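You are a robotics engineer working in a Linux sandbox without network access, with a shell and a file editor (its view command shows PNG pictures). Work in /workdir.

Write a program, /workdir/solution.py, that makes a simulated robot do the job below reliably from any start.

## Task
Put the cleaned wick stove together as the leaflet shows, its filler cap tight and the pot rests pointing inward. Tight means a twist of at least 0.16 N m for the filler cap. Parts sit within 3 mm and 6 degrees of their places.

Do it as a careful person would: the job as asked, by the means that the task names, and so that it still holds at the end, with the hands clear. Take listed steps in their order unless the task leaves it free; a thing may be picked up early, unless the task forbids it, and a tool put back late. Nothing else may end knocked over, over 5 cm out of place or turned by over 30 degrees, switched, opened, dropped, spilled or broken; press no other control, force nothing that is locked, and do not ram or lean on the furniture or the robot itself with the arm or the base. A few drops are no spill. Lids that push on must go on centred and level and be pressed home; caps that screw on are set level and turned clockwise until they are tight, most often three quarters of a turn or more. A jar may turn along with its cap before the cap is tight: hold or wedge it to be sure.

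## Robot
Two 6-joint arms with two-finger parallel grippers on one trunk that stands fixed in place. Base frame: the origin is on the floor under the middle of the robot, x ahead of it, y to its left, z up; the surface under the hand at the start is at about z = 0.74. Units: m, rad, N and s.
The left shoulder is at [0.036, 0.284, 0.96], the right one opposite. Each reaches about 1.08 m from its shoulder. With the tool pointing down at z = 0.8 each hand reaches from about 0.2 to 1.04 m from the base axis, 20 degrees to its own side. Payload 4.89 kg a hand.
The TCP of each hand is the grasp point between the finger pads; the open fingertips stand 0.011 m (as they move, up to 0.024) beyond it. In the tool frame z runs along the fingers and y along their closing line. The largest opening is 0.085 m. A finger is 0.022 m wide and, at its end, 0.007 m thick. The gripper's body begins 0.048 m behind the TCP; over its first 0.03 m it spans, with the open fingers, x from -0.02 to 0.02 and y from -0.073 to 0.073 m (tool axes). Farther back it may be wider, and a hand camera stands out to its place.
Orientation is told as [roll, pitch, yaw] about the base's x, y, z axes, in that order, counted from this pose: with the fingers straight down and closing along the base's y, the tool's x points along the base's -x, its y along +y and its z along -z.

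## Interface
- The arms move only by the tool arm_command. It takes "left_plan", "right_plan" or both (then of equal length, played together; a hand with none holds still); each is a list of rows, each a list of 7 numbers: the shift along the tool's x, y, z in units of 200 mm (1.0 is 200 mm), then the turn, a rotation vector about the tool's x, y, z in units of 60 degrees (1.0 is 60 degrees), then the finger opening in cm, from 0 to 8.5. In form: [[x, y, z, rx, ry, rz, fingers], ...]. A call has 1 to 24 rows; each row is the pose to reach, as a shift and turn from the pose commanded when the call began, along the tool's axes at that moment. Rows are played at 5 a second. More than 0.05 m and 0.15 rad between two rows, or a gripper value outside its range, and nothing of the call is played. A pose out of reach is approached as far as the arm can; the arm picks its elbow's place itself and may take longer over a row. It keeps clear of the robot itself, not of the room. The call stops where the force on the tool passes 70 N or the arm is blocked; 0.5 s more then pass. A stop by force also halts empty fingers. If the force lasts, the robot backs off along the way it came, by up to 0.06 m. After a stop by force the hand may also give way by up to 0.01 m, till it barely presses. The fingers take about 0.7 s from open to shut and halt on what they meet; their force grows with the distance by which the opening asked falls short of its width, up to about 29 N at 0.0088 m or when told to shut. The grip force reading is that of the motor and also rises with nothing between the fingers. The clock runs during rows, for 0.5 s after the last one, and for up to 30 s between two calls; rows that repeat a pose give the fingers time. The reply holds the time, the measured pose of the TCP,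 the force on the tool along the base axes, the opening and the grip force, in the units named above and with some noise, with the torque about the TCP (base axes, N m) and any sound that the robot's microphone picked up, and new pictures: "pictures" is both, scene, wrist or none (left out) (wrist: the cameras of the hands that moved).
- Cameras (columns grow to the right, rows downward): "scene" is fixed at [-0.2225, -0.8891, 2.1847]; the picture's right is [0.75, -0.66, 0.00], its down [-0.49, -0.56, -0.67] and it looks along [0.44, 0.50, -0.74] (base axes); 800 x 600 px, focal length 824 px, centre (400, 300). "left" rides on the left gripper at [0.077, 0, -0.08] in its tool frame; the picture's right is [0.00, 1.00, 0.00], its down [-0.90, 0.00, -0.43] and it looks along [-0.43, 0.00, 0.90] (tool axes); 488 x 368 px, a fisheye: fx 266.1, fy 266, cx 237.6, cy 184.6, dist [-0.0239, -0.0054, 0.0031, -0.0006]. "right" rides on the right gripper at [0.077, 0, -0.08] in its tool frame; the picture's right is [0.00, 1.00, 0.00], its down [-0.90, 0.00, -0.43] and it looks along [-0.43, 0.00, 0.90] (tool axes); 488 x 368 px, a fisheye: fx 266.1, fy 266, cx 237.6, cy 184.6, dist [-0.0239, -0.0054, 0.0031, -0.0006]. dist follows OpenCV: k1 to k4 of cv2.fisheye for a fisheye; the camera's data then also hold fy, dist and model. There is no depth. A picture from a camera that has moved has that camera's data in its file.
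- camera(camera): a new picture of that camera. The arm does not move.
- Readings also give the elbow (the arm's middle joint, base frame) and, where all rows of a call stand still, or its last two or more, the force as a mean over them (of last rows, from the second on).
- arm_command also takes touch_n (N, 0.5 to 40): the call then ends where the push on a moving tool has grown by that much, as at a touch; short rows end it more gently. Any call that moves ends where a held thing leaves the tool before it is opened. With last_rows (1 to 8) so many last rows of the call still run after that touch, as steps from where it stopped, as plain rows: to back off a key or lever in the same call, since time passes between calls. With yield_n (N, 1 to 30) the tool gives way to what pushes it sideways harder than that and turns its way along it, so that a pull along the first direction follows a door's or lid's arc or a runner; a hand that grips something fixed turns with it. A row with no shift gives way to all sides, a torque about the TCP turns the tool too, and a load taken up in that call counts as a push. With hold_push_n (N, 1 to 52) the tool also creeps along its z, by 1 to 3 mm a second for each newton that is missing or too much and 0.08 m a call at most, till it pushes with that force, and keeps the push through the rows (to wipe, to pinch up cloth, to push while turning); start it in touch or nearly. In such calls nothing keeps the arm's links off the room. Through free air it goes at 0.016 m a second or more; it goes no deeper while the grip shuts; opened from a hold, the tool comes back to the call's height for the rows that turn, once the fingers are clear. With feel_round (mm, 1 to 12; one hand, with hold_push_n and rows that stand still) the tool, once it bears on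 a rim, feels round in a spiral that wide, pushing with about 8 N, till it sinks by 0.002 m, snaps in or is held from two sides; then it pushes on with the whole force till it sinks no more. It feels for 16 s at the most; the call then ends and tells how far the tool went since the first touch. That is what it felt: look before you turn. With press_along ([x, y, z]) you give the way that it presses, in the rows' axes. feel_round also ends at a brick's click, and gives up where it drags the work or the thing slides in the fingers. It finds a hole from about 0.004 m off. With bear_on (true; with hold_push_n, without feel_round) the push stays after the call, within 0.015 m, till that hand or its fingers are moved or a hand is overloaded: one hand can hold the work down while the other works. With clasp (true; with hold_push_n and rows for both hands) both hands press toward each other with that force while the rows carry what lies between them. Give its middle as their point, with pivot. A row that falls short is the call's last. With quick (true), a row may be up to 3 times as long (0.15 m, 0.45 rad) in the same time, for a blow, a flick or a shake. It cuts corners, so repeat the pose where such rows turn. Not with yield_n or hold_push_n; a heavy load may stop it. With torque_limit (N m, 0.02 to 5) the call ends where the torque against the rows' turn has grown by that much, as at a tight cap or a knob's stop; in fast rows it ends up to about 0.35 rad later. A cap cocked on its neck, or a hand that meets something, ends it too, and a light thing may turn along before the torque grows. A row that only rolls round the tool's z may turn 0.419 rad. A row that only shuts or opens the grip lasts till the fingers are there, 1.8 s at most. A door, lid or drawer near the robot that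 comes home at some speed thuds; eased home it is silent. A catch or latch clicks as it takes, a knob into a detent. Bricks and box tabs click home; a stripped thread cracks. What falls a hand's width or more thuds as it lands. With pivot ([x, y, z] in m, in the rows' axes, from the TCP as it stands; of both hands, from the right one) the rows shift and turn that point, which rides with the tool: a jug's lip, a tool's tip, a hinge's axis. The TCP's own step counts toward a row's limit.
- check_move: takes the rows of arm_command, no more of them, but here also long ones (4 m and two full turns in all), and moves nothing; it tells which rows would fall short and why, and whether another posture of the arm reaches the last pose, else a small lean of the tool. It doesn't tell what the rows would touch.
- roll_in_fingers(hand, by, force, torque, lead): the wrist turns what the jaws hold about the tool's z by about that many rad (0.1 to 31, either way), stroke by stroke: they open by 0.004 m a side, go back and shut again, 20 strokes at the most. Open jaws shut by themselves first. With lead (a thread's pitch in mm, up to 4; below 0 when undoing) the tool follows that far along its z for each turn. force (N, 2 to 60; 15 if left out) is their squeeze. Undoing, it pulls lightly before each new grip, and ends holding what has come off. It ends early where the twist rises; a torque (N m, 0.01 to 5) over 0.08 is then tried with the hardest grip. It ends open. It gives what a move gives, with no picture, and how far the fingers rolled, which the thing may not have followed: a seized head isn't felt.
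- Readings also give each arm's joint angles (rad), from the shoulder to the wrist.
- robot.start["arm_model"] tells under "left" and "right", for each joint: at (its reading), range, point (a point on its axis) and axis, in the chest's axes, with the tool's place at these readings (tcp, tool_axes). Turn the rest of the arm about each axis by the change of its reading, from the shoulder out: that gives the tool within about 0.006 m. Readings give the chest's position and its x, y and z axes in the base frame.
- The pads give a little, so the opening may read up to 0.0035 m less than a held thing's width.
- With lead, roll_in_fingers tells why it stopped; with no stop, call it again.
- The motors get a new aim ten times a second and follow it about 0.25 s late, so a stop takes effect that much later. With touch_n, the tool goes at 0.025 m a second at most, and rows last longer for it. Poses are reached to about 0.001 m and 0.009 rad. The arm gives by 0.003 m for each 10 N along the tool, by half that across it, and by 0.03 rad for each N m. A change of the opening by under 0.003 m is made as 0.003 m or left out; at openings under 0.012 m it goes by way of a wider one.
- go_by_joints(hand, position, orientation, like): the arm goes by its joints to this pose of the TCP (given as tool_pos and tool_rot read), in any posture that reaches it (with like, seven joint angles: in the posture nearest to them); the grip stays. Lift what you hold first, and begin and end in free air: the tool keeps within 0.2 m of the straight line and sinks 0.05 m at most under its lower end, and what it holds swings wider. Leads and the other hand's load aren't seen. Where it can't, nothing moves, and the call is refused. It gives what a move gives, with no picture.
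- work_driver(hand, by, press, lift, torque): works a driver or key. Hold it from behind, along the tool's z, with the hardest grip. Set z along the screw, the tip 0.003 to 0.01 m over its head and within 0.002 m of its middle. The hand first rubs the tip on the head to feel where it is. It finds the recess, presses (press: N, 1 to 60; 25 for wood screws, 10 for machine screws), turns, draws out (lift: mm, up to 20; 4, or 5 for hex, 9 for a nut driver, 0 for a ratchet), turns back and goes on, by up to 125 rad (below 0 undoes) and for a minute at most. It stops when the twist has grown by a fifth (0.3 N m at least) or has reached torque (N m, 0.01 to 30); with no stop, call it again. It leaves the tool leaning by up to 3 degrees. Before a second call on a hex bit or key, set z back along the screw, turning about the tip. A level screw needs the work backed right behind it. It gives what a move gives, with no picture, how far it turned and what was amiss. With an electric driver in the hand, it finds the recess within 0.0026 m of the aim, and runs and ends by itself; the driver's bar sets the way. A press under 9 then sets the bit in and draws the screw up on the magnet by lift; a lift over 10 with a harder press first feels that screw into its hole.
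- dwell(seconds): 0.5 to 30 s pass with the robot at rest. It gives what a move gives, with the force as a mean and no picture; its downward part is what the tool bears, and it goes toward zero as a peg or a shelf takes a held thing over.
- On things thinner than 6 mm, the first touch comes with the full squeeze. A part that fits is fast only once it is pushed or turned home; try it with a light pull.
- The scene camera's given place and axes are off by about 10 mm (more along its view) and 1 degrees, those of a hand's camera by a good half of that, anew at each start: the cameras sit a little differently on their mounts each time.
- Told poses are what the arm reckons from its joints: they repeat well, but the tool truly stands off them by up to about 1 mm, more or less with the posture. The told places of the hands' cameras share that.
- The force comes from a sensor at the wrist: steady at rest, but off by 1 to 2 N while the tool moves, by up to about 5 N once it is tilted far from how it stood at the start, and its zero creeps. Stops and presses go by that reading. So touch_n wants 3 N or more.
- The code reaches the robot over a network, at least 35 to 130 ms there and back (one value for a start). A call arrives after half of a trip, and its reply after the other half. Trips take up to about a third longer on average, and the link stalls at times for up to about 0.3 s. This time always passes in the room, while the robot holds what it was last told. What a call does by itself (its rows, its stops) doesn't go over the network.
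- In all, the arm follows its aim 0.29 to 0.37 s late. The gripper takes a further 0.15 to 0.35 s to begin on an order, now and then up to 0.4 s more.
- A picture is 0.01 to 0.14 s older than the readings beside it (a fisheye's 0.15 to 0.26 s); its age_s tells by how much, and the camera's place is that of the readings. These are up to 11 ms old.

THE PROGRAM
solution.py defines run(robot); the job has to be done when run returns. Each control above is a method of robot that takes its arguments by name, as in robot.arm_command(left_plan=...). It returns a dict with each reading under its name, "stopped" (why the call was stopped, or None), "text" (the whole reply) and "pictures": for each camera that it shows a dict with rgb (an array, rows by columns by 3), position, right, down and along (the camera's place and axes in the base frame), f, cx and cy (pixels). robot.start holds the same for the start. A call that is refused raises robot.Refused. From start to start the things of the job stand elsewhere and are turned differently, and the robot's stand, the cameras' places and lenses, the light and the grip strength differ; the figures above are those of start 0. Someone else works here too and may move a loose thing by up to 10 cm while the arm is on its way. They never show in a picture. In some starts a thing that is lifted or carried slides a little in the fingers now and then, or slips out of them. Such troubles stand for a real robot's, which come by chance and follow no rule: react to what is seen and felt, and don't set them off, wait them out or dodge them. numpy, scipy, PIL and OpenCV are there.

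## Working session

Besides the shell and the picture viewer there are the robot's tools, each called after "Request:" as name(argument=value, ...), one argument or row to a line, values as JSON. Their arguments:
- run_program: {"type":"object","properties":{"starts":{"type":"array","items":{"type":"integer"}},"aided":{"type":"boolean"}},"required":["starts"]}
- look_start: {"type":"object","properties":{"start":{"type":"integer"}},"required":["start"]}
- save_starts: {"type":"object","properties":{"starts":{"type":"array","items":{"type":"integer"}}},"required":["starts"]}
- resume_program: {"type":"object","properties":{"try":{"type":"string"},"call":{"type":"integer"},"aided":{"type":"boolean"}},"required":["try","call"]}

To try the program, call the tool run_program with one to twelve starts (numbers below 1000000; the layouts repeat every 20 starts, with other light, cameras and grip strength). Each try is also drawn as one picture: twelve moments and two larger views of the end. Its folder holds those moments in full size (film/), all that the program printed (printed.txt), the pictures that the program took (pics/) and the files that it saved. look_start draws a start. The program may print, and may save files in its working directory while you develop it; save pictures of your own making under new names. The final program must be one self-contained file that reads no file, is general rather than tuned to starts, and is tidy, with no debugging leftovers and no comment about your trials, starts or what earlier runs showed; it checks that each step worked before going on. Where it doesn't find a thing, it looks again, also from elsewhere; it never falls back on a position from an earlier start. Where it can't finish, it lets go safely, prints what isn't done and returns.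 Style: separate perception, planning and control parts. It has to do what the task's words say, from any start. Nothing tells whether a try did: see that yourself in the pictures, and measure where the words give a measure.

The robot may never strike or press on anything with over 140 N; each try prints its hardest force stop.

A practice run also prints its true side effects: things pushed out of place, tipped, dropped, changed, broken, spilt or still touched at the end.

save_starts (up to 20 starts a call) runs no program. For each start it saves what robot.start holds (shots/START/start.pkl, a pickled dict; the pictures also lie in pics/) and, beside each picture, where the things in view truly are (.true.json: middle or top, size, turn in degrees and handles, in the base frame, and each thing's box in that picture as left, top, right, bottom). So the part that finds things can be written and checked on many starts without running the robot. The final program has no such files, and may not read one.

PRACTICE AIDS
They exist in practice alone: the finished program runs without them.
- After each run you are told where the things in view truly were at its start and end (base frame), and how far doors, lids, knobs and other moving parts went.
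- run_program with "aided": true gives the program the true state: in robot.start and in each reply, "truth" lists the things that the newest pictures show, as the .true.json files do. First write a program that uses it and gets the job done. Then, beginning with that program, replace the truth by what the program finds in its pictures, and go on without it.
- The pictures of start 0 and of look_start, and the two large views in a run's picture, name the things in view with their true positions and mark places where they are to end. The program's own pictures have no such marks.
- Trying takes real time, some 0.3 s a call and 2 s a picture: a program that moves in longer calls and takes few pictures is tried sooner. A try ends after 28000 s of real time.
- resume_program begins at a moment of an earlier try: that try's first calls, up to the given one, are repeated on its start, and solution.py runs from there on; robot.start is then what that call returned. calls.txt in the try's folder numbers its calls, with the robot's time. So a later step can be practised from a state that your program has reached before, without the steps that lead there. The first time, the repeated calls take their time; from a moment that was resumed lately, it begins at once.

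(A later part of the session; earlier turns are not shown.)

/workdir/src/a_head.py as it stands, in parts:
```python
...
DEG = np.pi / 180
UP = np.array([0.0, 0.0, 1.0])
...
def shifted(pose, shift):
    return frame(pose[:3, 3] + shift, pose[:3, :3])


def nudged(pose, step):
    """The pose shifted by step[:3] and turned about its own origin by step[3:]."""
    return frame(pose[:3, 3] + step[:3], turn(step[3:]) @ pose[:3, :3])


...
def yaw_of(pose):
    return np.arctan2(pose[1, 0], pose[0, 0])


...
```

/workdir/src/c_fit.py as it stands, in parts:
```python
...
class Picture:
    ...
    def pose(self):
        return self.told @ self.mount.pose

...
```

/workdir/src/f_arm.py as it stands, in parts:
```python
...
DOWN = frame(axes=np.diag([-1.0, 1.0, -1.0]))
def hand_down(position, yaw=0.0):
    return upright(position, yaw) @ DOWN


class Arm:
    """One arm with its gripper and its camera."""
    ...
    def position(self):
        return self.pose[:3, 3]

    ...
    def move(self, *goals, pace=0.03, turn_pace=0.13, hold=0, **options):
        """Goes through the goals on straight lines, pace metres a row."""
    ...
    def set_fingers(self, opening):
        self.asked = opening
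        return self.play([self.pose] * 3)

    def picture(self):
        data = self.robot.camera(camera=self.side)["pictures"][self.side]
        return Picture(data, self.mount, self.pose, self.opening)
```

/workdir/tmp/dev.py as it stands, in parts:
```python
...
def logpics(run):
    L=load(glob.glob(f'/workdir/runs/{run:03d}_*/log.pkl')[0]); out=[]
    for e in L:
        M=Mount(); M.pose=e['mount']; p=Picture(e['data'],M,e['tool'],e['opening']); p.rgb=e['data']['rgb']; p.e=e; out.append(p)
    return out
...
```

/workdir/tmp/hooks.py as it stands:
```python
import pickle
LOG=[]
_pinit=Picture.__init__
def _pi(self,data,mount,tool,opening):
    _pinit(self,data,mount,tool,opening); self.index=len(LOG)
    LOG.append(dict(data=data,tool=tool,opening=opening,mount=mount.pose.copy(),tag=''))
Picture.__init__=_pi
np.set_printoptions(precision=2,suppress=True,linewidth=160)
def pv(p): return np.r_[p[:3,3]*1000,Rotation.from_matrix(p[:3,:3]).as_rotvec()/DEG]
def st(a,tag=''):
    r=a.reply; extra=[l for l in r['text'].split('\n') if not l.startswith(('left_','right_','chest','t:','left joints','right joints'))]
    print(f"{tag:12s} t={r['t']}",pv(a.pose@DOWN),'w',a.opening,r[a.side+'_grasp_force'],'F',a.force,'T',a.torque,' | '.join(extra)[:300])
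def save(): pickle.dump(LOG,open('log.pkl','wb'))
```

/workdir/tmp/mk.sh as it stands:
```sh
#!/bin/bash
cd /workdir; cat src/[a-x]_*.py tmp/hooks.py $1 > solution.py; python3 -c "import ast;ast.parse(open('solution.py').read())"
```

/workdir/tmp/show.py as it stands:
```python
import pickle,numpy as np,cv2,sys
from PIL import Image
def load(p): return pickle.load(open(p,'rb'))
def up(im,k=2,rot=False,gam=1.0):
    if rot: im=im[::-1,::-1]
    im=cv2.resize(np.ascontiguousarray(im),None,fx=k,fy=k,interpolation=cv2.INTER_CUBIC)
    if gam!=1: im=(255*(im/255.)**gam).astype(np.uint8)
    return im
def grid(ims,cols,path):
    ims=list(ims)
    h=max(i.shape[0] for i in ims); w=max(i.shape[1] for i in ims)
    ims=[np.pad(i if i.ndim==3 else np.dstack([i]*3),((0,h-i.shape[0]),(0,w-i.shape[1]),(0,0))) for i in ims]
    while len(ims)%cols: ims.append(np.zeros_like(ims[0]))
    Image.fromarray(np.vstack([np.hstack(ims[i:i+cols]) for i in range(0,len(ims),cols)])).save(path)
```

Request:
resume_program(
  try="005_start3",
  call=24,
)

```text
start 3: the program ran to its end; ended at 168 s after 53 calls; force stops 0; side effects: none; picture: runs/006_start3/film.png
truly, at the start (base frame, m): stove tank middle [0.612, 0.088, 0.842], turned -88.0 degrees; small burner sleeve middle [0.533, -0.12, 0.784], turned 180.0 degrees; large burner sleeve middle [0.665, -0.138, 0.784], turned 180.0 degrees; flame spreader middle [0.354, -0.147, 0.753], turned 68.0 degrees; heat shield middle [0.66, -0.282, 0.783], turned 180.0 degrees; top plate middle [0.622, 0.42, 0.752], turned -83.0 degrees; pot rest middle [0.533, 0.281, 0.757], turned -1.0 degrees; pot rest middle [0.615, 0.279, 0.757], turned -1.0 degrees; pot rest middle [0.697, 0.277, 0.757], turned -1.0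 degrees; filler cap middle [0.525, -0.325, 0.752], turned 180.0 degrees; orange tray middle [0.615, -0.22, 0.747], turned -90.0 degrees; brown tray middle [0.619, 0.387, 0.747], turned -91.0 degrees; stove leaflet middle [0.901, 0.338, 0.873], turned -85.0 degrees
truly, at the end (base frame, m): stove tank middle [0.612, 0.088, 0.842], turned -88.0 degrees; small burner sleeve middle [0.533, -0.12, 0.784], turned 180.0 degrees; large burner sleeve middle [0.665, -0.138, 0.784], turned 180.0 degrees; flame spreader middle [0.354, -0.147, 0.753], turned 68.0 degrees; heat shield middle [0.66, -0.282, 0.783], turned 180.0 degrees; top plate middle [0.622, 0.42, 0.752], turned -83.0 degrees; pot rest middle [0.533, 0.281, 0.757], turned -1.0 degrees; pot rest middle [0.615, 0.279, 0.757], turned -1.0 degrees; pot rest middle [0.697, 0.277, 0.757], turned -1.0 degrees; filler cap middle [0.511, 0.084, 0.822], turned -108.0 degrees; brown tray middle [0.619, 0.387, 0.747], turned -91.0 degrees; orange tray middle [0.615, -0.22, 0.747], turned -90.0 degrees
.7 F [-0.68 -4.86  4.24] T [-0.06  0.05  0.02] 
regrip       t=93.6 [511.    84.4  831.7    0.17   0.05  30.02] w 0.0336 36.1 F [ 0.91 -1.23  0.02] T [-0.1  -0.01 -0.02] 
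turn 5.74    t=98.3 [511.    84.2  831.4    0.     0.   -29.68] w 0.0336 35.8 F [-1.83 -4.1   4.22] T [-0.05  0.09  0.02] 
regrip       t=103.6 [511.1   84.1  830.     0.11   0.03  29.68] w 0.0336 36.1 F [0.21 0.31 0.25] T [-0.12  0.   -0.03] 
turn 6.78    t=108.2 [511.1   83.7  829.7    0.1   -0.09 -29.79] w 0.0336 35.7 F [-0.8  -0.4   4.29] T [-0.08  0.07  0.03] 
regrip       t=113.4 [511.2   84.3  828.6   -0.16   0.14  29.74] w 0.0336 35.0 F [-0.17  1.29 -0.15] T [-0.16 -0.01 -0.04] 
turn 7.82    t=118.0 [511.2   83.8  828.3   -0.25   0.19 -29.79] w 0.0336 35.2 F [-1.28 -1.75  4.12] T [-0.11  0.12  0.02] 
regrip       t=123.3 [511.1   84.2  826.4    0.03  -0.11  29.79] w 0.0336 35.5 F [ 1.   -0.74  0.08] T [-0.07 -0.03  0.  ] 
turn 8.86    t=128.0 [511.1   83.8  826.1   -0.17  -0.19 -29.68] w 0.0336 35.5 F [ 0.06 -2.38  3.74] T [-0.08  0.04  0.02] 
regrip       t=133.5 [511.1   84.3  825.1    0.28  -0.16  29.68] w 0.0336 35.8 F [0.58 0.19 0.13] T [-0.07  0.05  0.01] 
turn 9.90    t=138.1 [511.1   83.9  824.8    0.17  -0.05 -30.02] w 0.0336 36.0 F [-1.   -0.34  3.75] T [-0.07 -0.01  0.02] 
regrip       t=143.6 [511.5   84.5  822.9    0.14   0.16  29.97] w 0.0336 35.6 F [ 0.01  0.65 -0.45] T [-0.03  0.01 -0.04] 
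turn 10.94   t=148.3 [511.3   83.7  822.6    0.03   0.11 -29.68] w 0.0336 36.2 F [ 1.74 -1.44  4.15] T [-0.07  0.1   0.02] 
regrip       t=153.6 [510.9   84.3  822.5   -0.24  -0.24  29.91] w 0.0336 35.9 F [-0.05 -0.29  1.55] T [-0.03  0.01 -0.03] 
turn 11.27   t=156.2 [510.9   84.3  822.4   -0.21  -0.25  11.29] w 0.0336 35.0 F [0.4 0.2 0.2] T [-0.01  0.03 -0.1 ] stopped in row 7 (right hand): the torque grew by the amount asked; the commanded pose is now the measured one
dwell        t=157.7 [510.9   84.3  822.4   -0.26  -0.26  11.4 ] w 0.0336 36.1 F [ 0.46  0.38 -0.53] T [-0.01  0.02 -0.08] 
more         t=159.6 [510.9   84.3  822.4   -0.16  -0.13  11.  ] w 0.0336 36.3 F [ 0.03  0.35 -0.74] T [-0.16 -0.11  0.11] 
more         t=161.4 [510.9   84.3  822.4   -0.11  -0.01   9.8 ] w 0.0336 35.6 F [-0.53  0.63 -0.57] T [-0.22 -0.25  0.13] 
more         t=163.2 [511.    84.3  822.4   -0.12   0.11   8.42] w 0.0336 35.9 F [-0.44  0.38 -0.22] T [-0.24 -0.24  0.13] 
more         t=165.1 [511.    84.3  822.4    0.11   0.01   7.51] w 0.0336 35.8 F [ 0.23  1.33 -0.17] T [-0.37 -0.11  0.08]
```

```bash
cd /workdir; head -12 runs/006_start3/printed.txt | cut -c1-200; python3 - <<'E'
import sys; sys.path.insert(0,'tmp')
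from dev import *
P=logpics(6)
f=sorted(glob.glob('runs/006_start3/film/*.png'))
grid([up(P[0].rgb,1.5,True,0.8)]+[np.array(Image.open(f[-2]).convert('RGB'))],2,'tmp/a.png')
E
```

```text
turn 0.52    t=47.4 [511.    83.6  839.8   -0.03  -0.11 -29.79] w 0.034 35.6 F [ 1.56 -1.86  3.96] T [-0.22  0.08  0.04] 
regrip       t=53.3 [510.5   83.8  838.7   -0.04   0.17  29.62] w 0.034 35.1 F [-0.56 -1.83 -0.22] T [-0.06  0.12 -0.04] 
turn 1.56    t=58.0 [510.5   84.   838.5    0.14   0.08 -29.68] w 0.034 35.0 F [-0.36 -0.56  3.98] T [-0.16  0.02  0.03] 
regrip       t=63.5 [511.    83.8  837.     0.03  -0.11  30.19] w 0.034 35.7 F [-0.13  0.67 -0.47] T [ 0.03  0.05 -0.03] 
turn 2.61    t=68.2 [511.    83.5  836.7   -0.05  -0.17 -30.19] w 0.034 36.1 F [-0.75  0.24  3.78] T [-0.08  0.1   0.01] 
regrip       t=73.7 [511.6   84.5  834.6    0.11   0.27  29.97] w 0.034 36.0 F [0.7  0.16 0.17] T [-0.1   0.03 -0.01] 
turn 3.66    t=78.3 [511.5   83.5  834.3    0.03   0.11 -29.91] w 0.034 35.8 F [-0.23 -4.39  3.07] T [-0.09 -0.03  0.02] 
regrip       t=83.5 [511.    84.2  832.9   -0.08  -0.14  29.91] w 0.0336 35.6 F [ 1.11 -1.23 -0.48] T [ 0.02  0.08 -0.04] 
turn 4.70    t=88.1 [511.1   83.9  832.6   -0.34  -0.15 -30.08] w 0.0336 35.7 F [-0.68 -4.86  4.24] T [-0.06  0.05  0.02] 
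regrip       t=93.6 [511.    84.4  831.7    0.17   0.05  30.02] w 0.0336 36.1 F [ 0.91 -1.23  0.02] T [-0.1  -0.01 -0.02] 
turn 5.74    t=98.3 [511.    84.2  831.4    0.     0.   -29.68] w 0.0336 35.8 F [-1.83 -4.1   4.22] T [-0.05  0.09  0.02] 
regrip       t=103.6 [511.1   84.1  830.     0.11   0.03  29.68] w 0.0336 36.1 F [0.21 0.31 0.25] T [-0.12  0.   -0.03] 
```

View /workdir/tmp/a.png

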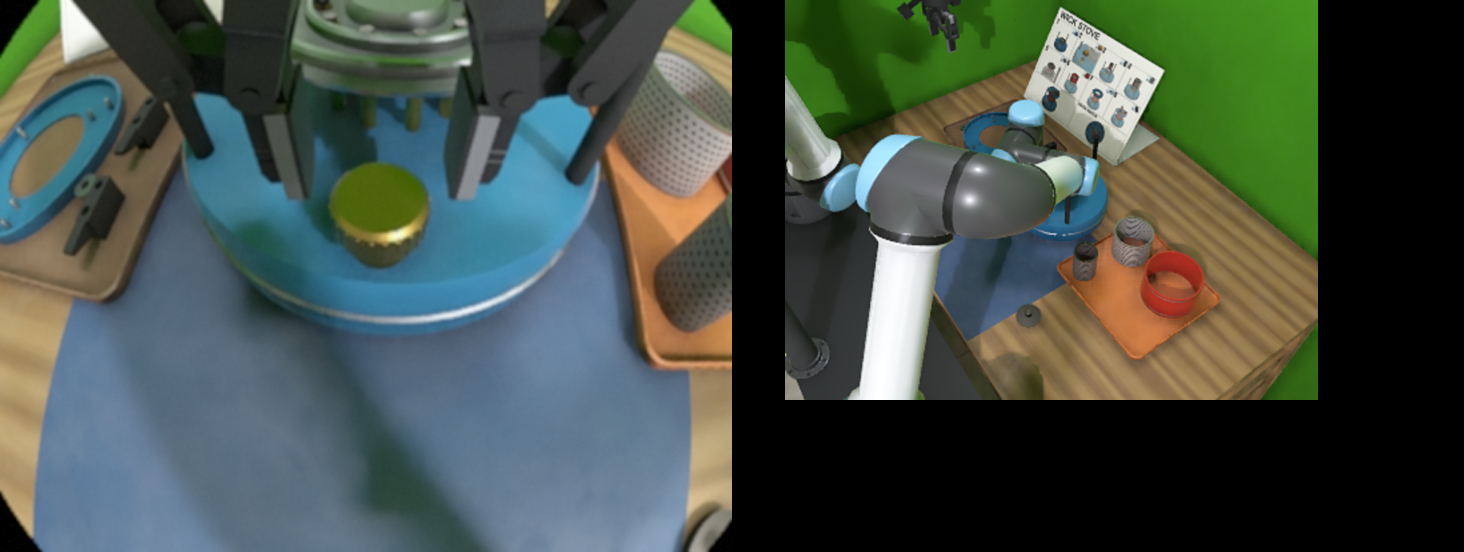

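```bash
cd /workdir; cat > tmp/e1.py <<'E'
def run(robot):
    try: go(robot)
    finally: save()
def go(robot):
    R=Arm(robot,'right'); R.asked=0
    c=R.position.copy(); total=0; c[:2]=[0.5111,0.0841]
    z=lambda t: c[2]-0.0019*t/6.283
    for k in range(14):
        y0=yaw_of(R.pose@DOWN)
        if total<9.5:
            s=R.move(hand_down([c[0],c[1],z(total+1)-0.001*(k==0)],-30*DEG),turn_pace=0.12,hold=2,torque_limit=0.2)
            total+=y0-yaw_of(R.pose@DOWN); st(R,f'turn {total:.2f}')
        else:
            for j in range(10):
                y0=yaw_of(R.pose@DOWN)
                s=R.move(hand_down([c[0],c[1],z(total)],y0-0.1),turn_pace=0.05,hold=2)
                total+=y0-yaw_of(R.pose@DOWN); print(f'{total:.2f}',R.torque,R.force,R.reply['text'].split('\n')[-1][:60] if 'chest' not in R.reply['text'].split('\n')[-1] else '',[k for k in R.reply if 'sound' in k])
                if abs(R.torque[2])>0.7: break
            if abs(R.torque[2])>0.7 or total>12.5: break
        R.set_fingers(0.042); R.move(hand_down([c[0],c[1],z(total)],30*DEG),turn_pace=0.3,hold=1); R.set_fingers(0)
    st(R,'end')
    R.set_fingers(0.042); st(R,'open'); R.move(shifted(R.pose,UP*0.04),hold=2); R.picture()
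E
tmp/mk.sh tmp/e1.py
```

```text
(no output)
```

Request:
resume_program(
  try="005_start3",
  call=24,
)

```text
start 3: the program ran to its end; ended at 188 s after 79 calls; force stops 0; side effects: none; picture: runs/007_start3/film.png
truly, at the start (base frame, m): stove tank middle [0.612, 0.088, 0.842], turned -88.0 degrees; small burner sleeve middle [0.533, -0.12, 0.784], turned 180.0 degrees; large burner sleeve middle [0.665, -0.138, 0.784], turned 180.0 degrees; flame spreader middle [0.354, -0.147, 0.753], turned 68.0 degrees; heat shield middle [0.66, -0.282, 0.783], turned 180.0 degrees; top plate middle [0.622, 0.42, 0.752], turned -83.0 degrees; pot rest middle [0.533, 0.281, 0.757], turned -1.0 degrees; pot rest middle [0.615, 0.279, 0.757], turned -1.0 degrees; pot rest middle [0.697, 0.277, 0.757], turned -1.0 degrees; filler cap middle [0.525, -0.325, 0.752], turned 180.0 degrees; orange tray middle [0.615, -0.22, 0.747], turned -90.0 degrees; brown tray middle [0.619, 0.387, 0.747], turned -91.0 degrees; stove leaflet middle [0.901, 0.338, 0.873], turned -85.0 degrees
truly, at the end (base frame, m): stove tank middle [0.613, 0.087, 0.842], turned -88.0 degrees; small burner sleeve middle [0.533, -0.12, 0.784], turned 180.0 degrees; large burner sleeve middle [0.665, -0.138, 0.784], turned 180.0 degrees; flame spreader middle [0.354, -0.147, 0.753], turned 68.0 degrees; heat shield middle [0.66, -0.282, 0.783], turned 180.0 degrees; top plate middle [0.622, 0.42, 0.752], turned -83.0 degrees; pot rest middle [0.533, 0.281, 0.757], turned -1.0 degrees; pot rest middle [0.615, 0.279, 0.757], turned -1.0 degrees; pot rest middle [0.697, 0.277, 0.757], turned -1.0 degrees; filler cap middle [0.512, 0.084, 0.822], turned 166.0 degrees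; brown tray middle [0.619, 0.387, 0.747], turned -91.0 degrees; orange tray middle [0.615, -0.22, 0.747], turned -90.0 degrees
 -1.44  2.4 ] T [0.   0.06 0.01] 
turn 4.73    t=78.2 [511.5   83.3  839.1   -0.03  -0.11 -29.97] w 0.034 36.2 F [ 2.63 -1.04  2.21] T [-0.3   0.08  0.01] 
turn 5.78    t=86.4 [511.4   83.4  837.5    0.15  -0.34 -29.91] w 0.034 35.4 F [ 3.   -4.84 -0.35] T [-0.01  0.02  0.03] 
turn 6.82    t=94.6 [511.2   83.8  839.7   -0.28   0.07 -29.91] w 0.034 35.9 F [ 1.57 -6.22  4.37] T [-0.11  0.05  0.02] 
turn 7.87    t=102.7 [510.5   84.   835.3    0.     0.   -29.91] w 0.034 35.5 F [ 1.86 -2.22 -1.58] T [-0.23  0.11  0.03] 
turn 8.91    t=110.7 [510.9   83.9  837.2    0.11  -0.03 -29.97] w 0.034 35.8 F [ 0.01  0.19 -0.37] T [-0.09 -0.02  0.  ] 
turn 9.95    t=118.6 [510.7   84.   837.2    0.11  -0.03 -29.79] w 0.034 36.2 F [-3.05  1.48  2.34] T [-0.02 -0.03  0.01] 
10.05 [0.12 0.08 0.03] [ 2.08  3.92 -0.07]  []
10.15 [ 0.11 -0.11  0.01] [ 2.79  4.42 -2.73]  []
10.25 [0.05 0.   0.01] [ 3.3   0.07 -1.9 ]  []
10.35 [0.09 0.07 0.02] [ 6.31 -0.61 -4.99]  []
10.45 [-0.03 -0.04  0.02] [ 3.72  0.21 -6.54]  []
10.55 [-0.1   0.18  0.03] [ 1.29  0.88 -7.43]  []
10.65 [-0.22  0.24  0.01] [-1.7   0.95 -6.11]  []
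10.75 [-0.04  0.15 -0.01] [-4.38  0.16 -5.34]  []
10.85 [-0.32  0.27  0.02] [-5.54  1.44 -4.48]  []
10.94 [-0.32  0.14  0.02] [-6.3   1.57 -4.45]  []
11.04 [0.05 0.04 0.01] [-1.4   6.64  4.89]  []
11.14 [0.22 0.1  0.  ] [ 0.52  6.25 10.22]  []
11.24 [ 0.14  0.   -0.02] [ 0.54  7.55 16.47]  []
11.34 [ 0.13  0.03 -0.01] [ 3.47  8.03 20.33]  []
11.44 [0.11 0.12 0.02] [ 2.49  9.65 19.28]  []
11.54 [0.15 0.01 0.01] [ 2.73 10.72 16.41]  []
11.64 [ 0.19 -0.1   0.02] [ 3.55 11.73 12.  ]  []
11.74 [0.27 0.06 0.  ] [ 2.69  9.16 10.  ]  []
11.84 [ 0.18 -0.08  0.  ] [ 3.02 10.03  6.23]  []
11.94 [ 0.03 -0.03 -0.03] [4.09 7.13 4.73]  []
12.04 [0.06 0.18 0.01] [-7.07  2.1  -3.53]  []
12.14 [-0.04  0.15  0.02] [-6.82  0.28 -7.41]  []
12.25 [-0.06  0.23  0.03] [-4.56  0.21 -8.84]  []
12.35 [-0.06  0.31  0.02] [-3.    0.61 -9.79]  []
12.44 [-0.29  0.11  0.02] [-0.52  0.52 -9.97]  []
12.54 [-0.24 -0.11  0.03] [  3.76   0.28 -10.6 ]  []
12.64 [-0.25 -0.11  0.01] [  3.68  -0.24 -10.08]  []
12.74 [-0.54 -0.15  0.03] [  3.47  -0.11 -10.62]  []
12.84 [-0.42  0.02  0.  ] [ 1.11  0.41 -9.6 ]  []
12.94 [-0.33  0.15  0.01] [  0.89   0.52 -10.83]  []
end          t=184.6 [510.8   83.7  836.1    0.05   0.22 -27.27] w 0.0332 35.4 F [  0.89   0.52 -10.83] T [-0.33  0.15  0.01] 
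open         t=186.7 [510.9   83.4  836.2    0.08   0.34 -27.27] w 0.042 0.1 F [-0.79  0.67 -1.9 ] T [-0.05  0.   -0.01]
```

```bash
cd /workdir; cat > tmp/e1.py <<'E'
def run(robot):
    try: go(robot)
    finally: save()
def go(robot):
    R=Arm(robot,'right'); R.asked=0
    c=R.position.copy(); total=0; c[:2]=[0.5111,0.0841]; c[2]+=0.002
    z=lambda t: c[2]-0.0019*t/6.283
    for k in range(30):
        y0=yaw_of(R.pose@DOWN)
        s=R.move(nudged(R.pose,np.array([0,0,0,0,0,-35*DEG-y0])),turn_pace=0.1,hold=2,torque_limit=0.12,hold_push_n=3)
        total+=y0-yaw_of(R.pose@DOWN); st(R,f'turn {total:.2f}')
        if s:
            for j in range(10):
                y0=yaw_of(R.pose@DOWN)
                s=R.move(nudged(R.pose,np.array([0,0,0,0,0,-0.04])),turn_pace=0.021,hold=2)
                total+=y0-yaw_of(R.pose@DOWN); st(R,f'  {total:.2f}')
                if abs(R.torque[2])>0.6 or y0<-0.7: break
            if abs(R.torque[2])>0.6: break
        R.set_fingers(0.041)
        if k<3: st(R,' open')
        R.move(hand_down([c[0],c[1],z(total)],35*DEG),turn_pace=0.3,hold=1)
        if k<3: st(R,' back')
        R.set_fingers(0)
        if k<3: st(R,' shut')
    R.set_fingers(0.042); st(R,'open'); R.move(shifted(R.pose,UP*0.04),hold=2); R.picture()
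E
tmp/mk.sh tmp/e1.py
```

```text
(no output)
```

Request:
resume_program(
  try="005_start3",
  call=24,
)

```text
start 3: the program ran to its end; ended at 489 s after 273 calls; force stops 0; side effects: none; picture: runs/008_start3/film.png
truly, at the start (base frame, m): stove tank middle [0.612, 0.088, 0.842], turned -88.0 degrees; small burner sleeve middle [0.533, -0.12, 0.784], turned 180.0 degrees; large burner sleeve middle [0.665, -0.138, 0.784], turned 180.0 degrees; flame spreader middle [0.354, -0.147, 0.753], turned 68.0 degrees; heat shield middle [0.66, -0.282, 0.783], turned 180.0 degrees; top plate middle [0.622, 0.42, 0.752], turned -83.0 degrees; pot rest middle [0.533, 0.281, 0.757], turned -1.0 degrees; pot rest middle [0.615, 0.279, 0.757], turned -1.0 degrees; pot rest middle [0.697, 0.277, 0.757], turned -1.0 degrees; filler cap middle [0.525, -0.325, 0.752], turned 180.0 degrees; orange tray middle [0.615, -0.22, 0.747], turned -90.0 degrees; brown tray middle [0.619, 0.387, 0.747], turned -91.0 degrees; stove leaflet middle [0.901, 0.338, 0.873], turned -85.0 degrees
truly, at the end (base frame, m): stove tank middle [0.612, 0.088, 0.842], turned -89.0 degrees; small burner sleeve middle [0.533, -0.12, 0.784], turned 180.0 degrees; large burner sleeve middle [0.665, -0.138, 0.784], turned 180.0 degrees; flame spreader middle [0.354, -0.147, 0.753], turned 68.0 degrees; heat shield middle [0.66, -0.282, 0.783], turned 180.0 degrees; top plate middle [0.622, 0.42, 0.752], turned -83.0 degrees; pot rest middle [0.533, 0.281, 0.757], turned -1.0 degrees; pot rest middle [0.615, 0.279, 0.757], turned -1.0 degrees; pot rest middle [0.697, 0.277, 0.757], turned -1.0 degrees; filler cap middle [0.511, 0.086, 0.82], turned 180.0 degrees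; orange tray middle [0.615, -0.22, 0.747], turned -90.0 degrees; brown tray middle [0.619, 0.387, 0.747], turned -91.0 degrees
34 35.6 F [-0.01  0.27  0.05] T [-0.08 -0.02  0.39] 
  23.66      t=452.6 [510.3   85.1  835.3    0.11   0.03  26.7 ] w 0.034 35.8 F [0.33 0.41 0.22] T [-0.06  0.07  0.33] 
  23.71      t=454.0 [510.3   85.1  835.3    0.11   0.02  24.06] w 0.0336 36.1 F [-0.23  0.2   0.8 ] T [-0.05 -0.09  0.28] 
  23.75      t=455.4 [510.3   85.1  835.3    0.11   0.02  21.83] w 0.0336 35.8 F [0.19 0.37 0.21] T [-0.06 -0.03  0.25] 
  23.79      t=456.9 [510.3   85.1  835.3    0.11   0.02  19.48] w 0.0336 36.2 F [-0.19  0.41  0.13] T [-0.09 -0.06  0.16] 
  23.83      t=458.3 [510.3   85.1  835.3    0.     0.    17.19] w 0.0336 35.7 F [-0.37  0.56  0.22] T [-0.08 -0.08  0.13] 
  23.87      t=459.7 [510.3   85.2  835.3    0.11   0.02  15.13] w 0.0332 35.6 F [ 0.25  0.32 -0.27] T [-0.1  -0.05  0.37] 
  23.90      t=461.2 [510.4   85.2  835.3    0.11   0.01  13.18] w 0.0332 36.0 F [ 0.26  0.23 -0.23] T [-0.1  -0.04  0.54] 
turn 23.91   t=466.5 [509.7   84.6  834.3    0.28   0.09  34.49] w 0.034 35.7 F [-1.4 -0.3 -0.3] T [-0.06 -0.01 -0.33] stopped in row 2 (right hand): the torque grew by the amount asked; the commanded pose is now the measured one
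  23.93      t=467.9 [509.7   84.6  834.3    0.28   0.08  33.58] w 0.034 35.5 F [ 0.02  0.55 -0.07] T [-0.15 -0.02  0.38] 
  23.97      t=469.4 [509.5   84.6  834.2    0.17   0.05  31.4 ] w 0.034 35.9 F [-0.63 -0.35  0.36] T [-0.08  0.    0.41] 
  24.01      t=471.0 [509.5   84.7  834.2    0.28   0.07  29.11] w 0.034 35.2 F [-0.14  0.11  0.16] T [-0.02 -0.02  0.4 ] 
  24.05      t=472.4 [509.5   84.7  834.2    0.2   -0.07  26.81] w 0.034 35.6 F [ 0.32 -0.12  0.46] T [ 0.01 -0.01  0.33] 
  24.09      t=473.9 [509.4   85.   834.3    0.14  -0.09  24.18] w 0.0336 35.9 F [ 0.28  0.99 -0.12] T [-0.13  0.03  0.27] 
  24.13      t=475.3 [509.5   85.   834.3    0.26   0.17  21.94] w 0.0336 35.7 F [-1.36  1.76 -0.27] T [-0.13 -0.02  0.25] 
  24.17      t=476.8 [509.5   85.1  834.3    0.15   0.14  19.59] w 0.0336 36.0 F [-0.24  1.03 -0.12] T [-0.11 -0.02  0.14] 
  24.21      t=478.2 [509.7   85.2  834.3    0.15   0.14  17.19] w 0.0336 35.8 F [-0.34  0.51  0.06] T [-0.02 -0.05  0.17] 
  24.25      t=479.6 [509.7   85.3  834.3    0.11   0.02  15.41] w 0.0332 35.9 F [ 0.28  0.61 -0.02] T [-0.06 -0.02  0.36] 
  24.28      t=481.1 [509.7   85.3  834.3    0.06   0.01  13.18] w 0.0332 35.7 F [0.   0.5  0.11] T [-0.09 -0.06  0.57] 
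open         t=487.6 [510.8   85.3  834.8    0.39   0.12  35.29] w 0.0428 0.1 F [-0.49  0.84  0.  ] T [-0.11 -0.1  -0.03]
```

```bash
cd /workdir; cut -c1-190 runs/008_start3/printed.txt | head -32
```

```text
turn 0.61    t=47.8 [510.9   83.6  839.9   -0.14  -0.26 -34.84] w 0.034 35.6 F [ 1.9  -1.53  3.01] T [-0.19  0.17  0.03] 
 open        t=50.3 [511.    83.6  839.9   -0.22  -0.11 -34.84] w 0.0407 0.1 F [ 0.53  0.88 -0.21] T [-0.1   0.08  0.02] 
 back        t=52.1 [510.5   84.6  840.2    0.17   0.05  34.89] w 0.0407 0.2 F [ 0.7  0.4 -0.2] T [-0.06  0.11 -0.02] 
 shut        t=53.9 [510.7   83.9  840.4    0.06   0.02  34.78] w 0.0336 36.0 F [ 1.24 -1.67  0.02] T [-0.01  0.   -0.01] 
turn 1.82    t=57.6 [510.6   83.7  840.2    0.13  -0.16 -34.72] w 0.0336 35.5 F [ 0.58 -4.33  3.05] T [-0.03  0.02  0.02] 
 open        t=59.6 [510.6   83.6  840.2    0.13  -0.16 -34.72] w 0.0416 0.1 F [ 0.63  0.56 -0.26] T [-0.13  0.05 -0.01] 
 back        t=61.5 [510.9   84.9  840.5    0.42   0.01  34.49] w 0.0416 0.1 F [ 0.6  0.4 -0.6] T [-0.09  0.1  -0.01] 
 shut        t=63.3 [511.4   84.2  840.8    0.26  -0.04  34.84] w 0.0336 35.6 F [ 1.64 -1.39  0.08] T [-0.1   0.   -0.05] 
turn 3.04    t=67.4 [511.5   83.5  840.6    0.08  -0.33 -35.01] w 0.0336 36.1 F [ 0.22 -4.17  2.3 ] T [-0.04  0.07  0.02] 
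 open        t=69.4 [511.5   83.4  840.6    0.08  -0.33 -35.01] w 0.0416 0.0 F [ 0.44  0.51 -0.51] T [-0.07  0.03 -0.01] 
 back        t=71.2 [510.8   85.7  839.6    0.02  -0.06  34.89] w 0.0416 0.0 F [ 0.   0.7 -0.6] T [-0.12  0.   -0.02] 
 shut        t=72.9 [511.6   84.8  839.6   -0.13  -0.16  34.78] w 0.034 35.3 F [ 1.55 -0.94 -0.42] T [-0.18 -0.18 -0.02] 
turn 4.25    t=76.5 [511.5   83.5  839.6   -0.33   0.1  -34.61] w 0.034 35.5 F [ 2.23 -7.24  2.99] T [-0.07 -0.17  0.01] 
turn 5.47    t=85.9 [511.4   84.   839.1   -0.19   0.36 -34.89] w 0.0336 36.3 F [ 1.43 -8.88  3.39] T [-0.21 -0.23  0.03] 
turn 6.68    t=96.9 [511.4   84.1  838.9    0.03   0.11 -34.72] w 0.0332 36.1 F [ 3.37 -5.27  3.46] T [-0.55  0.17  0.01] 
turn 7.90    t=106.8 [510.7   84.5  839.    -0.01  -0.42 -34.89] w 0.034 35.8 F [ 1.03 -5.41  2.97] T [-0.16 -0.08  0.  ] 
turn 9.11    t=116.0 [510.8   84.5  838.6    0.02  -0.31 -34.72] w 0.0336 36.0 F [-0.67 -5.06  2.8 ] T [ 0.01 -0.05  0.01] 
turn 10.33   t=125.2 [510.7   84.5  837.6    0.06  -0.02 -34.89] w 0.0332 35.8 F [ 0.37 -4.75  3.89] T [-0.11  0.04  0.01] 
turn 11.55   t=134.6 [511.    84.7  837.3    0.08  -0.15 -35.29] w 0.0336 35.8 F [-1.18 -2.69  3.64] T [-0.06  0.12  0.05] 
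turn 12.77   t=143.7 [510.6   84.7  837.2    0.24  -0.2  -34.72] w 0.0336 35.8 F [-0.21  0.76  2.89] T [-0.03  0.11  0.02] 
turn 13.99   t=152.9 [510.7   84.8  837.5    0.17  -0.05 -35.01] w 0.0336 35.7 F [-2.35  1.87  2.39] T [-0.11 -0.04  0.  ] 
turn 15.20   t=162.0 [510.5   84.9  837.9    0.     0.   -34.49] w 0.0336 36.3 F [-3.06  1.38  3.3 ] T [-0.07  0.    0.01] 
turn 16.41   t=171.6 [510.5   84.7  835.7   -0.11   0.03 -34.72] w 0.034 36.1 F [-2.59  1.04  2.58] T [-0.05  0.03  0.01] 
turn 17.64   t=180.6 [510.    84.8  836.9    0.22  -0.25 -35.01] w 0.0336 35.6 F [-0.92  4.35  2.28] T [-0.08  0.06  0.02] 
turn 18.54   t=189.0 [510.3   84.6  835.     0.15  -0.14 -16.79] w 0.0336 35.9 F [0.4 0.9 0. ] T [-0.06  0.05 -0.16] stopped in row 11 (right hand): the torque grew by the amount asked; the 
  18.57      t=190.4 [510.2   84.6  835.     0.27  -0.16 -18.39] w 0.0336 36.2 F [ 0.4   0.13 -0.28] T [ 0.   -0.01  0.14] 
  18.61      t=191.9 [510.2   84.6  835.     0.43  -0.2  -20.8 ] w 0.0336 35.5 F [ 0.23 -0.61 -0.42] T [0.09 0.01 0.16] 
  18.66      t=193.3 [510.2   84.6  835.     0.5   -0.16 -23.32] w 0.0336 35.5 F [ 0.53 -0.28 -0.56] T [0.05 0.02 0.15] 
  18.69      t=194.8 [510.2   84.7  835.     0.39  -0.09 -25.27] w 0.0336 35.6 F [-0.38  0.07 -0.56] T [ 0.12 -0.08  0.18] 
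  18.73      t=196.2 [510.2   84.6  835.     0.48  -0.24 -27.62] w 0.0336 36.0 F [ 0.12  0.11 -0.48] T [-0.04 -0.03  0.24] 
  18.77      t=197.6 [510.1   84.6  835.     0.53  -0.26 -29.91] w 0.0336 35.5 F [ 0.68  0.26 -0.28] T [-0.04  0.09  0.22] 
  18.81      t=199.1 [510.    84.8  835.1    0.39  -0.11 -31.97] w 0.0336 36.0 F [ 0.07  0.94 -0.29] T [-0.08  0.01  0.3 ] 
```

```bash
cd /workdir; sed -n 33,75p runs/008_start3/printed.txt | awk '{print substr($0,1,22), substr($0,index($0," w "))}' | cut -c1-130; grep -ci -E "crack|sound|heard" runs/008_start3/printed.txt
```

```text
  18.85      t=200.5 [  w 0.0336 36.1 F [0.25 0.59 0.1 ] T [-0.06 -0.02  0.27] 
  18.89      t=201.9 [  w 0.0336 36.3 F [0.7  0.32 0.09] T [-0.08  0.08  0.28] 
  18.93      t=203.4 [  w 0.0336 36.0 F [-1.68  2.16 -0.24] T [-0.15  0.05  0.23] 
turn 18.94   t=209.9 [  w 0.034 35.5 F [-0.4 -0.1 -0.6] T [-0.04  0.04 -0.29] stopped in row 2 (right hand): the torque grew by th
  18.96      t=211.3 [  w 0.034 35.9 F [ 0.51 -0.04 -0.21] T [0.06 0.14 0.3 ] 
  18.99      t=212.8 [  w 0.034 36.0 F [ 0.34 -0.18  0.08] T [0.06 0.02 0.36] 
  19.04      t=214.2 [  w 0.034 36.3 F [ 0.51 -0.17  0.13] T [0.01 0.04 0.36] 
  19.08      t=215.7 [  w 0.034 36.1 F [ 0.47  0.55 -0.5 ] T [-0.1   0.04  0.32] 
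  19.12      t=217.1 [  w 0.0336 35.3 F [ 0.23  0.36 -0.24] T [-0.05 -0.02  0.26] 
  19.16      t=218.5 [  w 0.0336 35.0 F [-0.16  0.54 -0.18] T [-0.1  -0.07  0.24] 
  19.20      t=220.0 [  w 0.0336 34.7 F [ 0.61 -0.03 -0.39] T [0.02 0.06 0.14] 
  19.24      t=221.4 [  w 0.0336 33.7 F [ 0.42  0.19 -0.04] T [-0.05  0.03  0.27] 
  19.28      t=222.8 [  w 0.0332 33.7 F [ 0.57 -0.12  0.02] T [ 0.02 -0.01  0.34] 
  19.31      t=224.3 [  w 0.0332 34.2 F [ 0.86 -0.09 -0.47] T [-0.01  0.04  0.54] 
turn 19.32   t=229.8 [  w 0.034 35.6 F [ 1.3  2.3 -0.2] T [-0.11  0.04 -0.31] stopped in row 2 (right hand): the torque grew by th
  19.34      t=231.2 [  w 0.034 35.5 F [0.98 0.28 0.13] T [-0.08  0.07  0.45] 
  19.38      t=232.7 [  w 0.034 36.4 F [ 0.44 -0.28 -0.33] T [0.01 0.01 0.37] 
  19.42      t=234.1 [  w 0.034 35.8 F [ 0.44 -0.17 -0.36] T [-0.02  0.03  0.37] 
  19.46      t=235.6 [  w 0.034 36.1 F [ 0.31 -0.27 -0.46] T [-0.01  0.    0.31] 
  19.50      t=237.0 [  w 0.0336 35.6 F [ 0.52  0.39 -0.89] T [-0.09  0.05  0.25] 
  19.55      t=238.4 [  w 0.0336 36.1 F [ 0.98  0.1  -0.8 ] T [-0.07  0.16  0.25] 
  19.58      t=239.9 [  w 0.0336 36.1 F [ 0.51  0.23 -0.89] T [-0.04  0.02  0.14] 
  19.62      t=241.3 [  w 0.0336 35.9 F [ 0.89 -0.01 -0.65] T [-0.05  0.1   0.22] 
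  19.66      t=242.7 [  w 0.0336 35.7 F [ 0.74 -0.11 -0.78] T [0.   0.04 0.31] 
  19.69      t=244.2 [  w 0.0332 35.4 F [ 0.27 -0.06 -0.66] T [-0.04 -0.03  0.55] 
turn 19.71   t=249.5 [  w 0.034 35.8 F [-0.1  1.1  0.2] T [-0.01  0.05 -0.31] stopped in row 2 (right hand): the torque grew by th
  19.72      t=250.9 [  w 0.034 35.8 F [0.75 0.3  0.05] T [-0.03  0.07  0.48] 
  19.76      t=252.4 [  w 0.034 36.1 F [-0.15 -0.12 -0.51] T [-0.04 -0.06  0.41] 
  19.80      t=253.8 [  w 0.034 35.8 F [ 0.11  0.29 -0.14] T [-0.07  0.    0.37] 
  19.84      t=255.2 [  w 0.034 35.9 F [-0.11  0.53 -0.28] T [-0.12 -0.08  0.33] 
  19.89      t=256.7 [  w 0.0336 35.2 F [-0.17  0.   -0.3 ] T [ 0.   -0.08  0.29] 
  19.92      t=258.1 [  w 0.0336 36.0 F [ 0.24  0.3  -0.01] T [-0.06 -0.01  0.25] 
  19.97      t=259.6 [  w 0.0336 35.9 F [ 0.67  0.53 -0.35] T [-0.08  0.07  0.18] 
  20.01      t=261.0 [  w 0.0336 35.8 F [ 0.81  1.01 -0.41] T [-0.14  0.09  0.29] 
  20.04      t=262.4 [  w 0.0332 35.7 F [ 0.44  0.52 -0.25] T [-0.1   0.02  0.44] 
  20.07      t=263.9 [  w 0.0332 35.7 F [ 0.56  0.45 -0.31] T [-0.24  0.    0.6 ] 
turn 20.09   t=269.2 [  w 0.034 36.6 F [-0.2  1.8 -0.1] T [-0.13 -0.01 -0.31] stopped in row 2 (right hand): the torque grew by th
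  20.10      t=270.6 [  w 0.034 35.1 F [ 0.21  0.62 -0.56] T [-0.06 -0.01  0.31] 
  20.14      t=272.1 [  w 0.034 36.0 F [ 0.2   0.72 -0.49] T [-0.1  -0.01  0.41] 
  20.18      t=273.5 [  w 0.034 35.8 F [ 0.21  0.27 -0.49] T [0.   0.01 0.4 ] 
  20.22      t=274.9 [  w 0.034 35.8 F [-0.03  0.27 -0.66] T [-0.08 -0.05  0.3 ] 
  20.27      t=276.4 [  w 0.0336 35.9 F [ 0.26  0.17 -0.18] T [-0.05 -0.02  0.26] 
  20.31      t=277.8 [  w 0.0336 35.6 F [0.32 0.38 0.1 ] T [-0.06  0.    0.25] 
0
```

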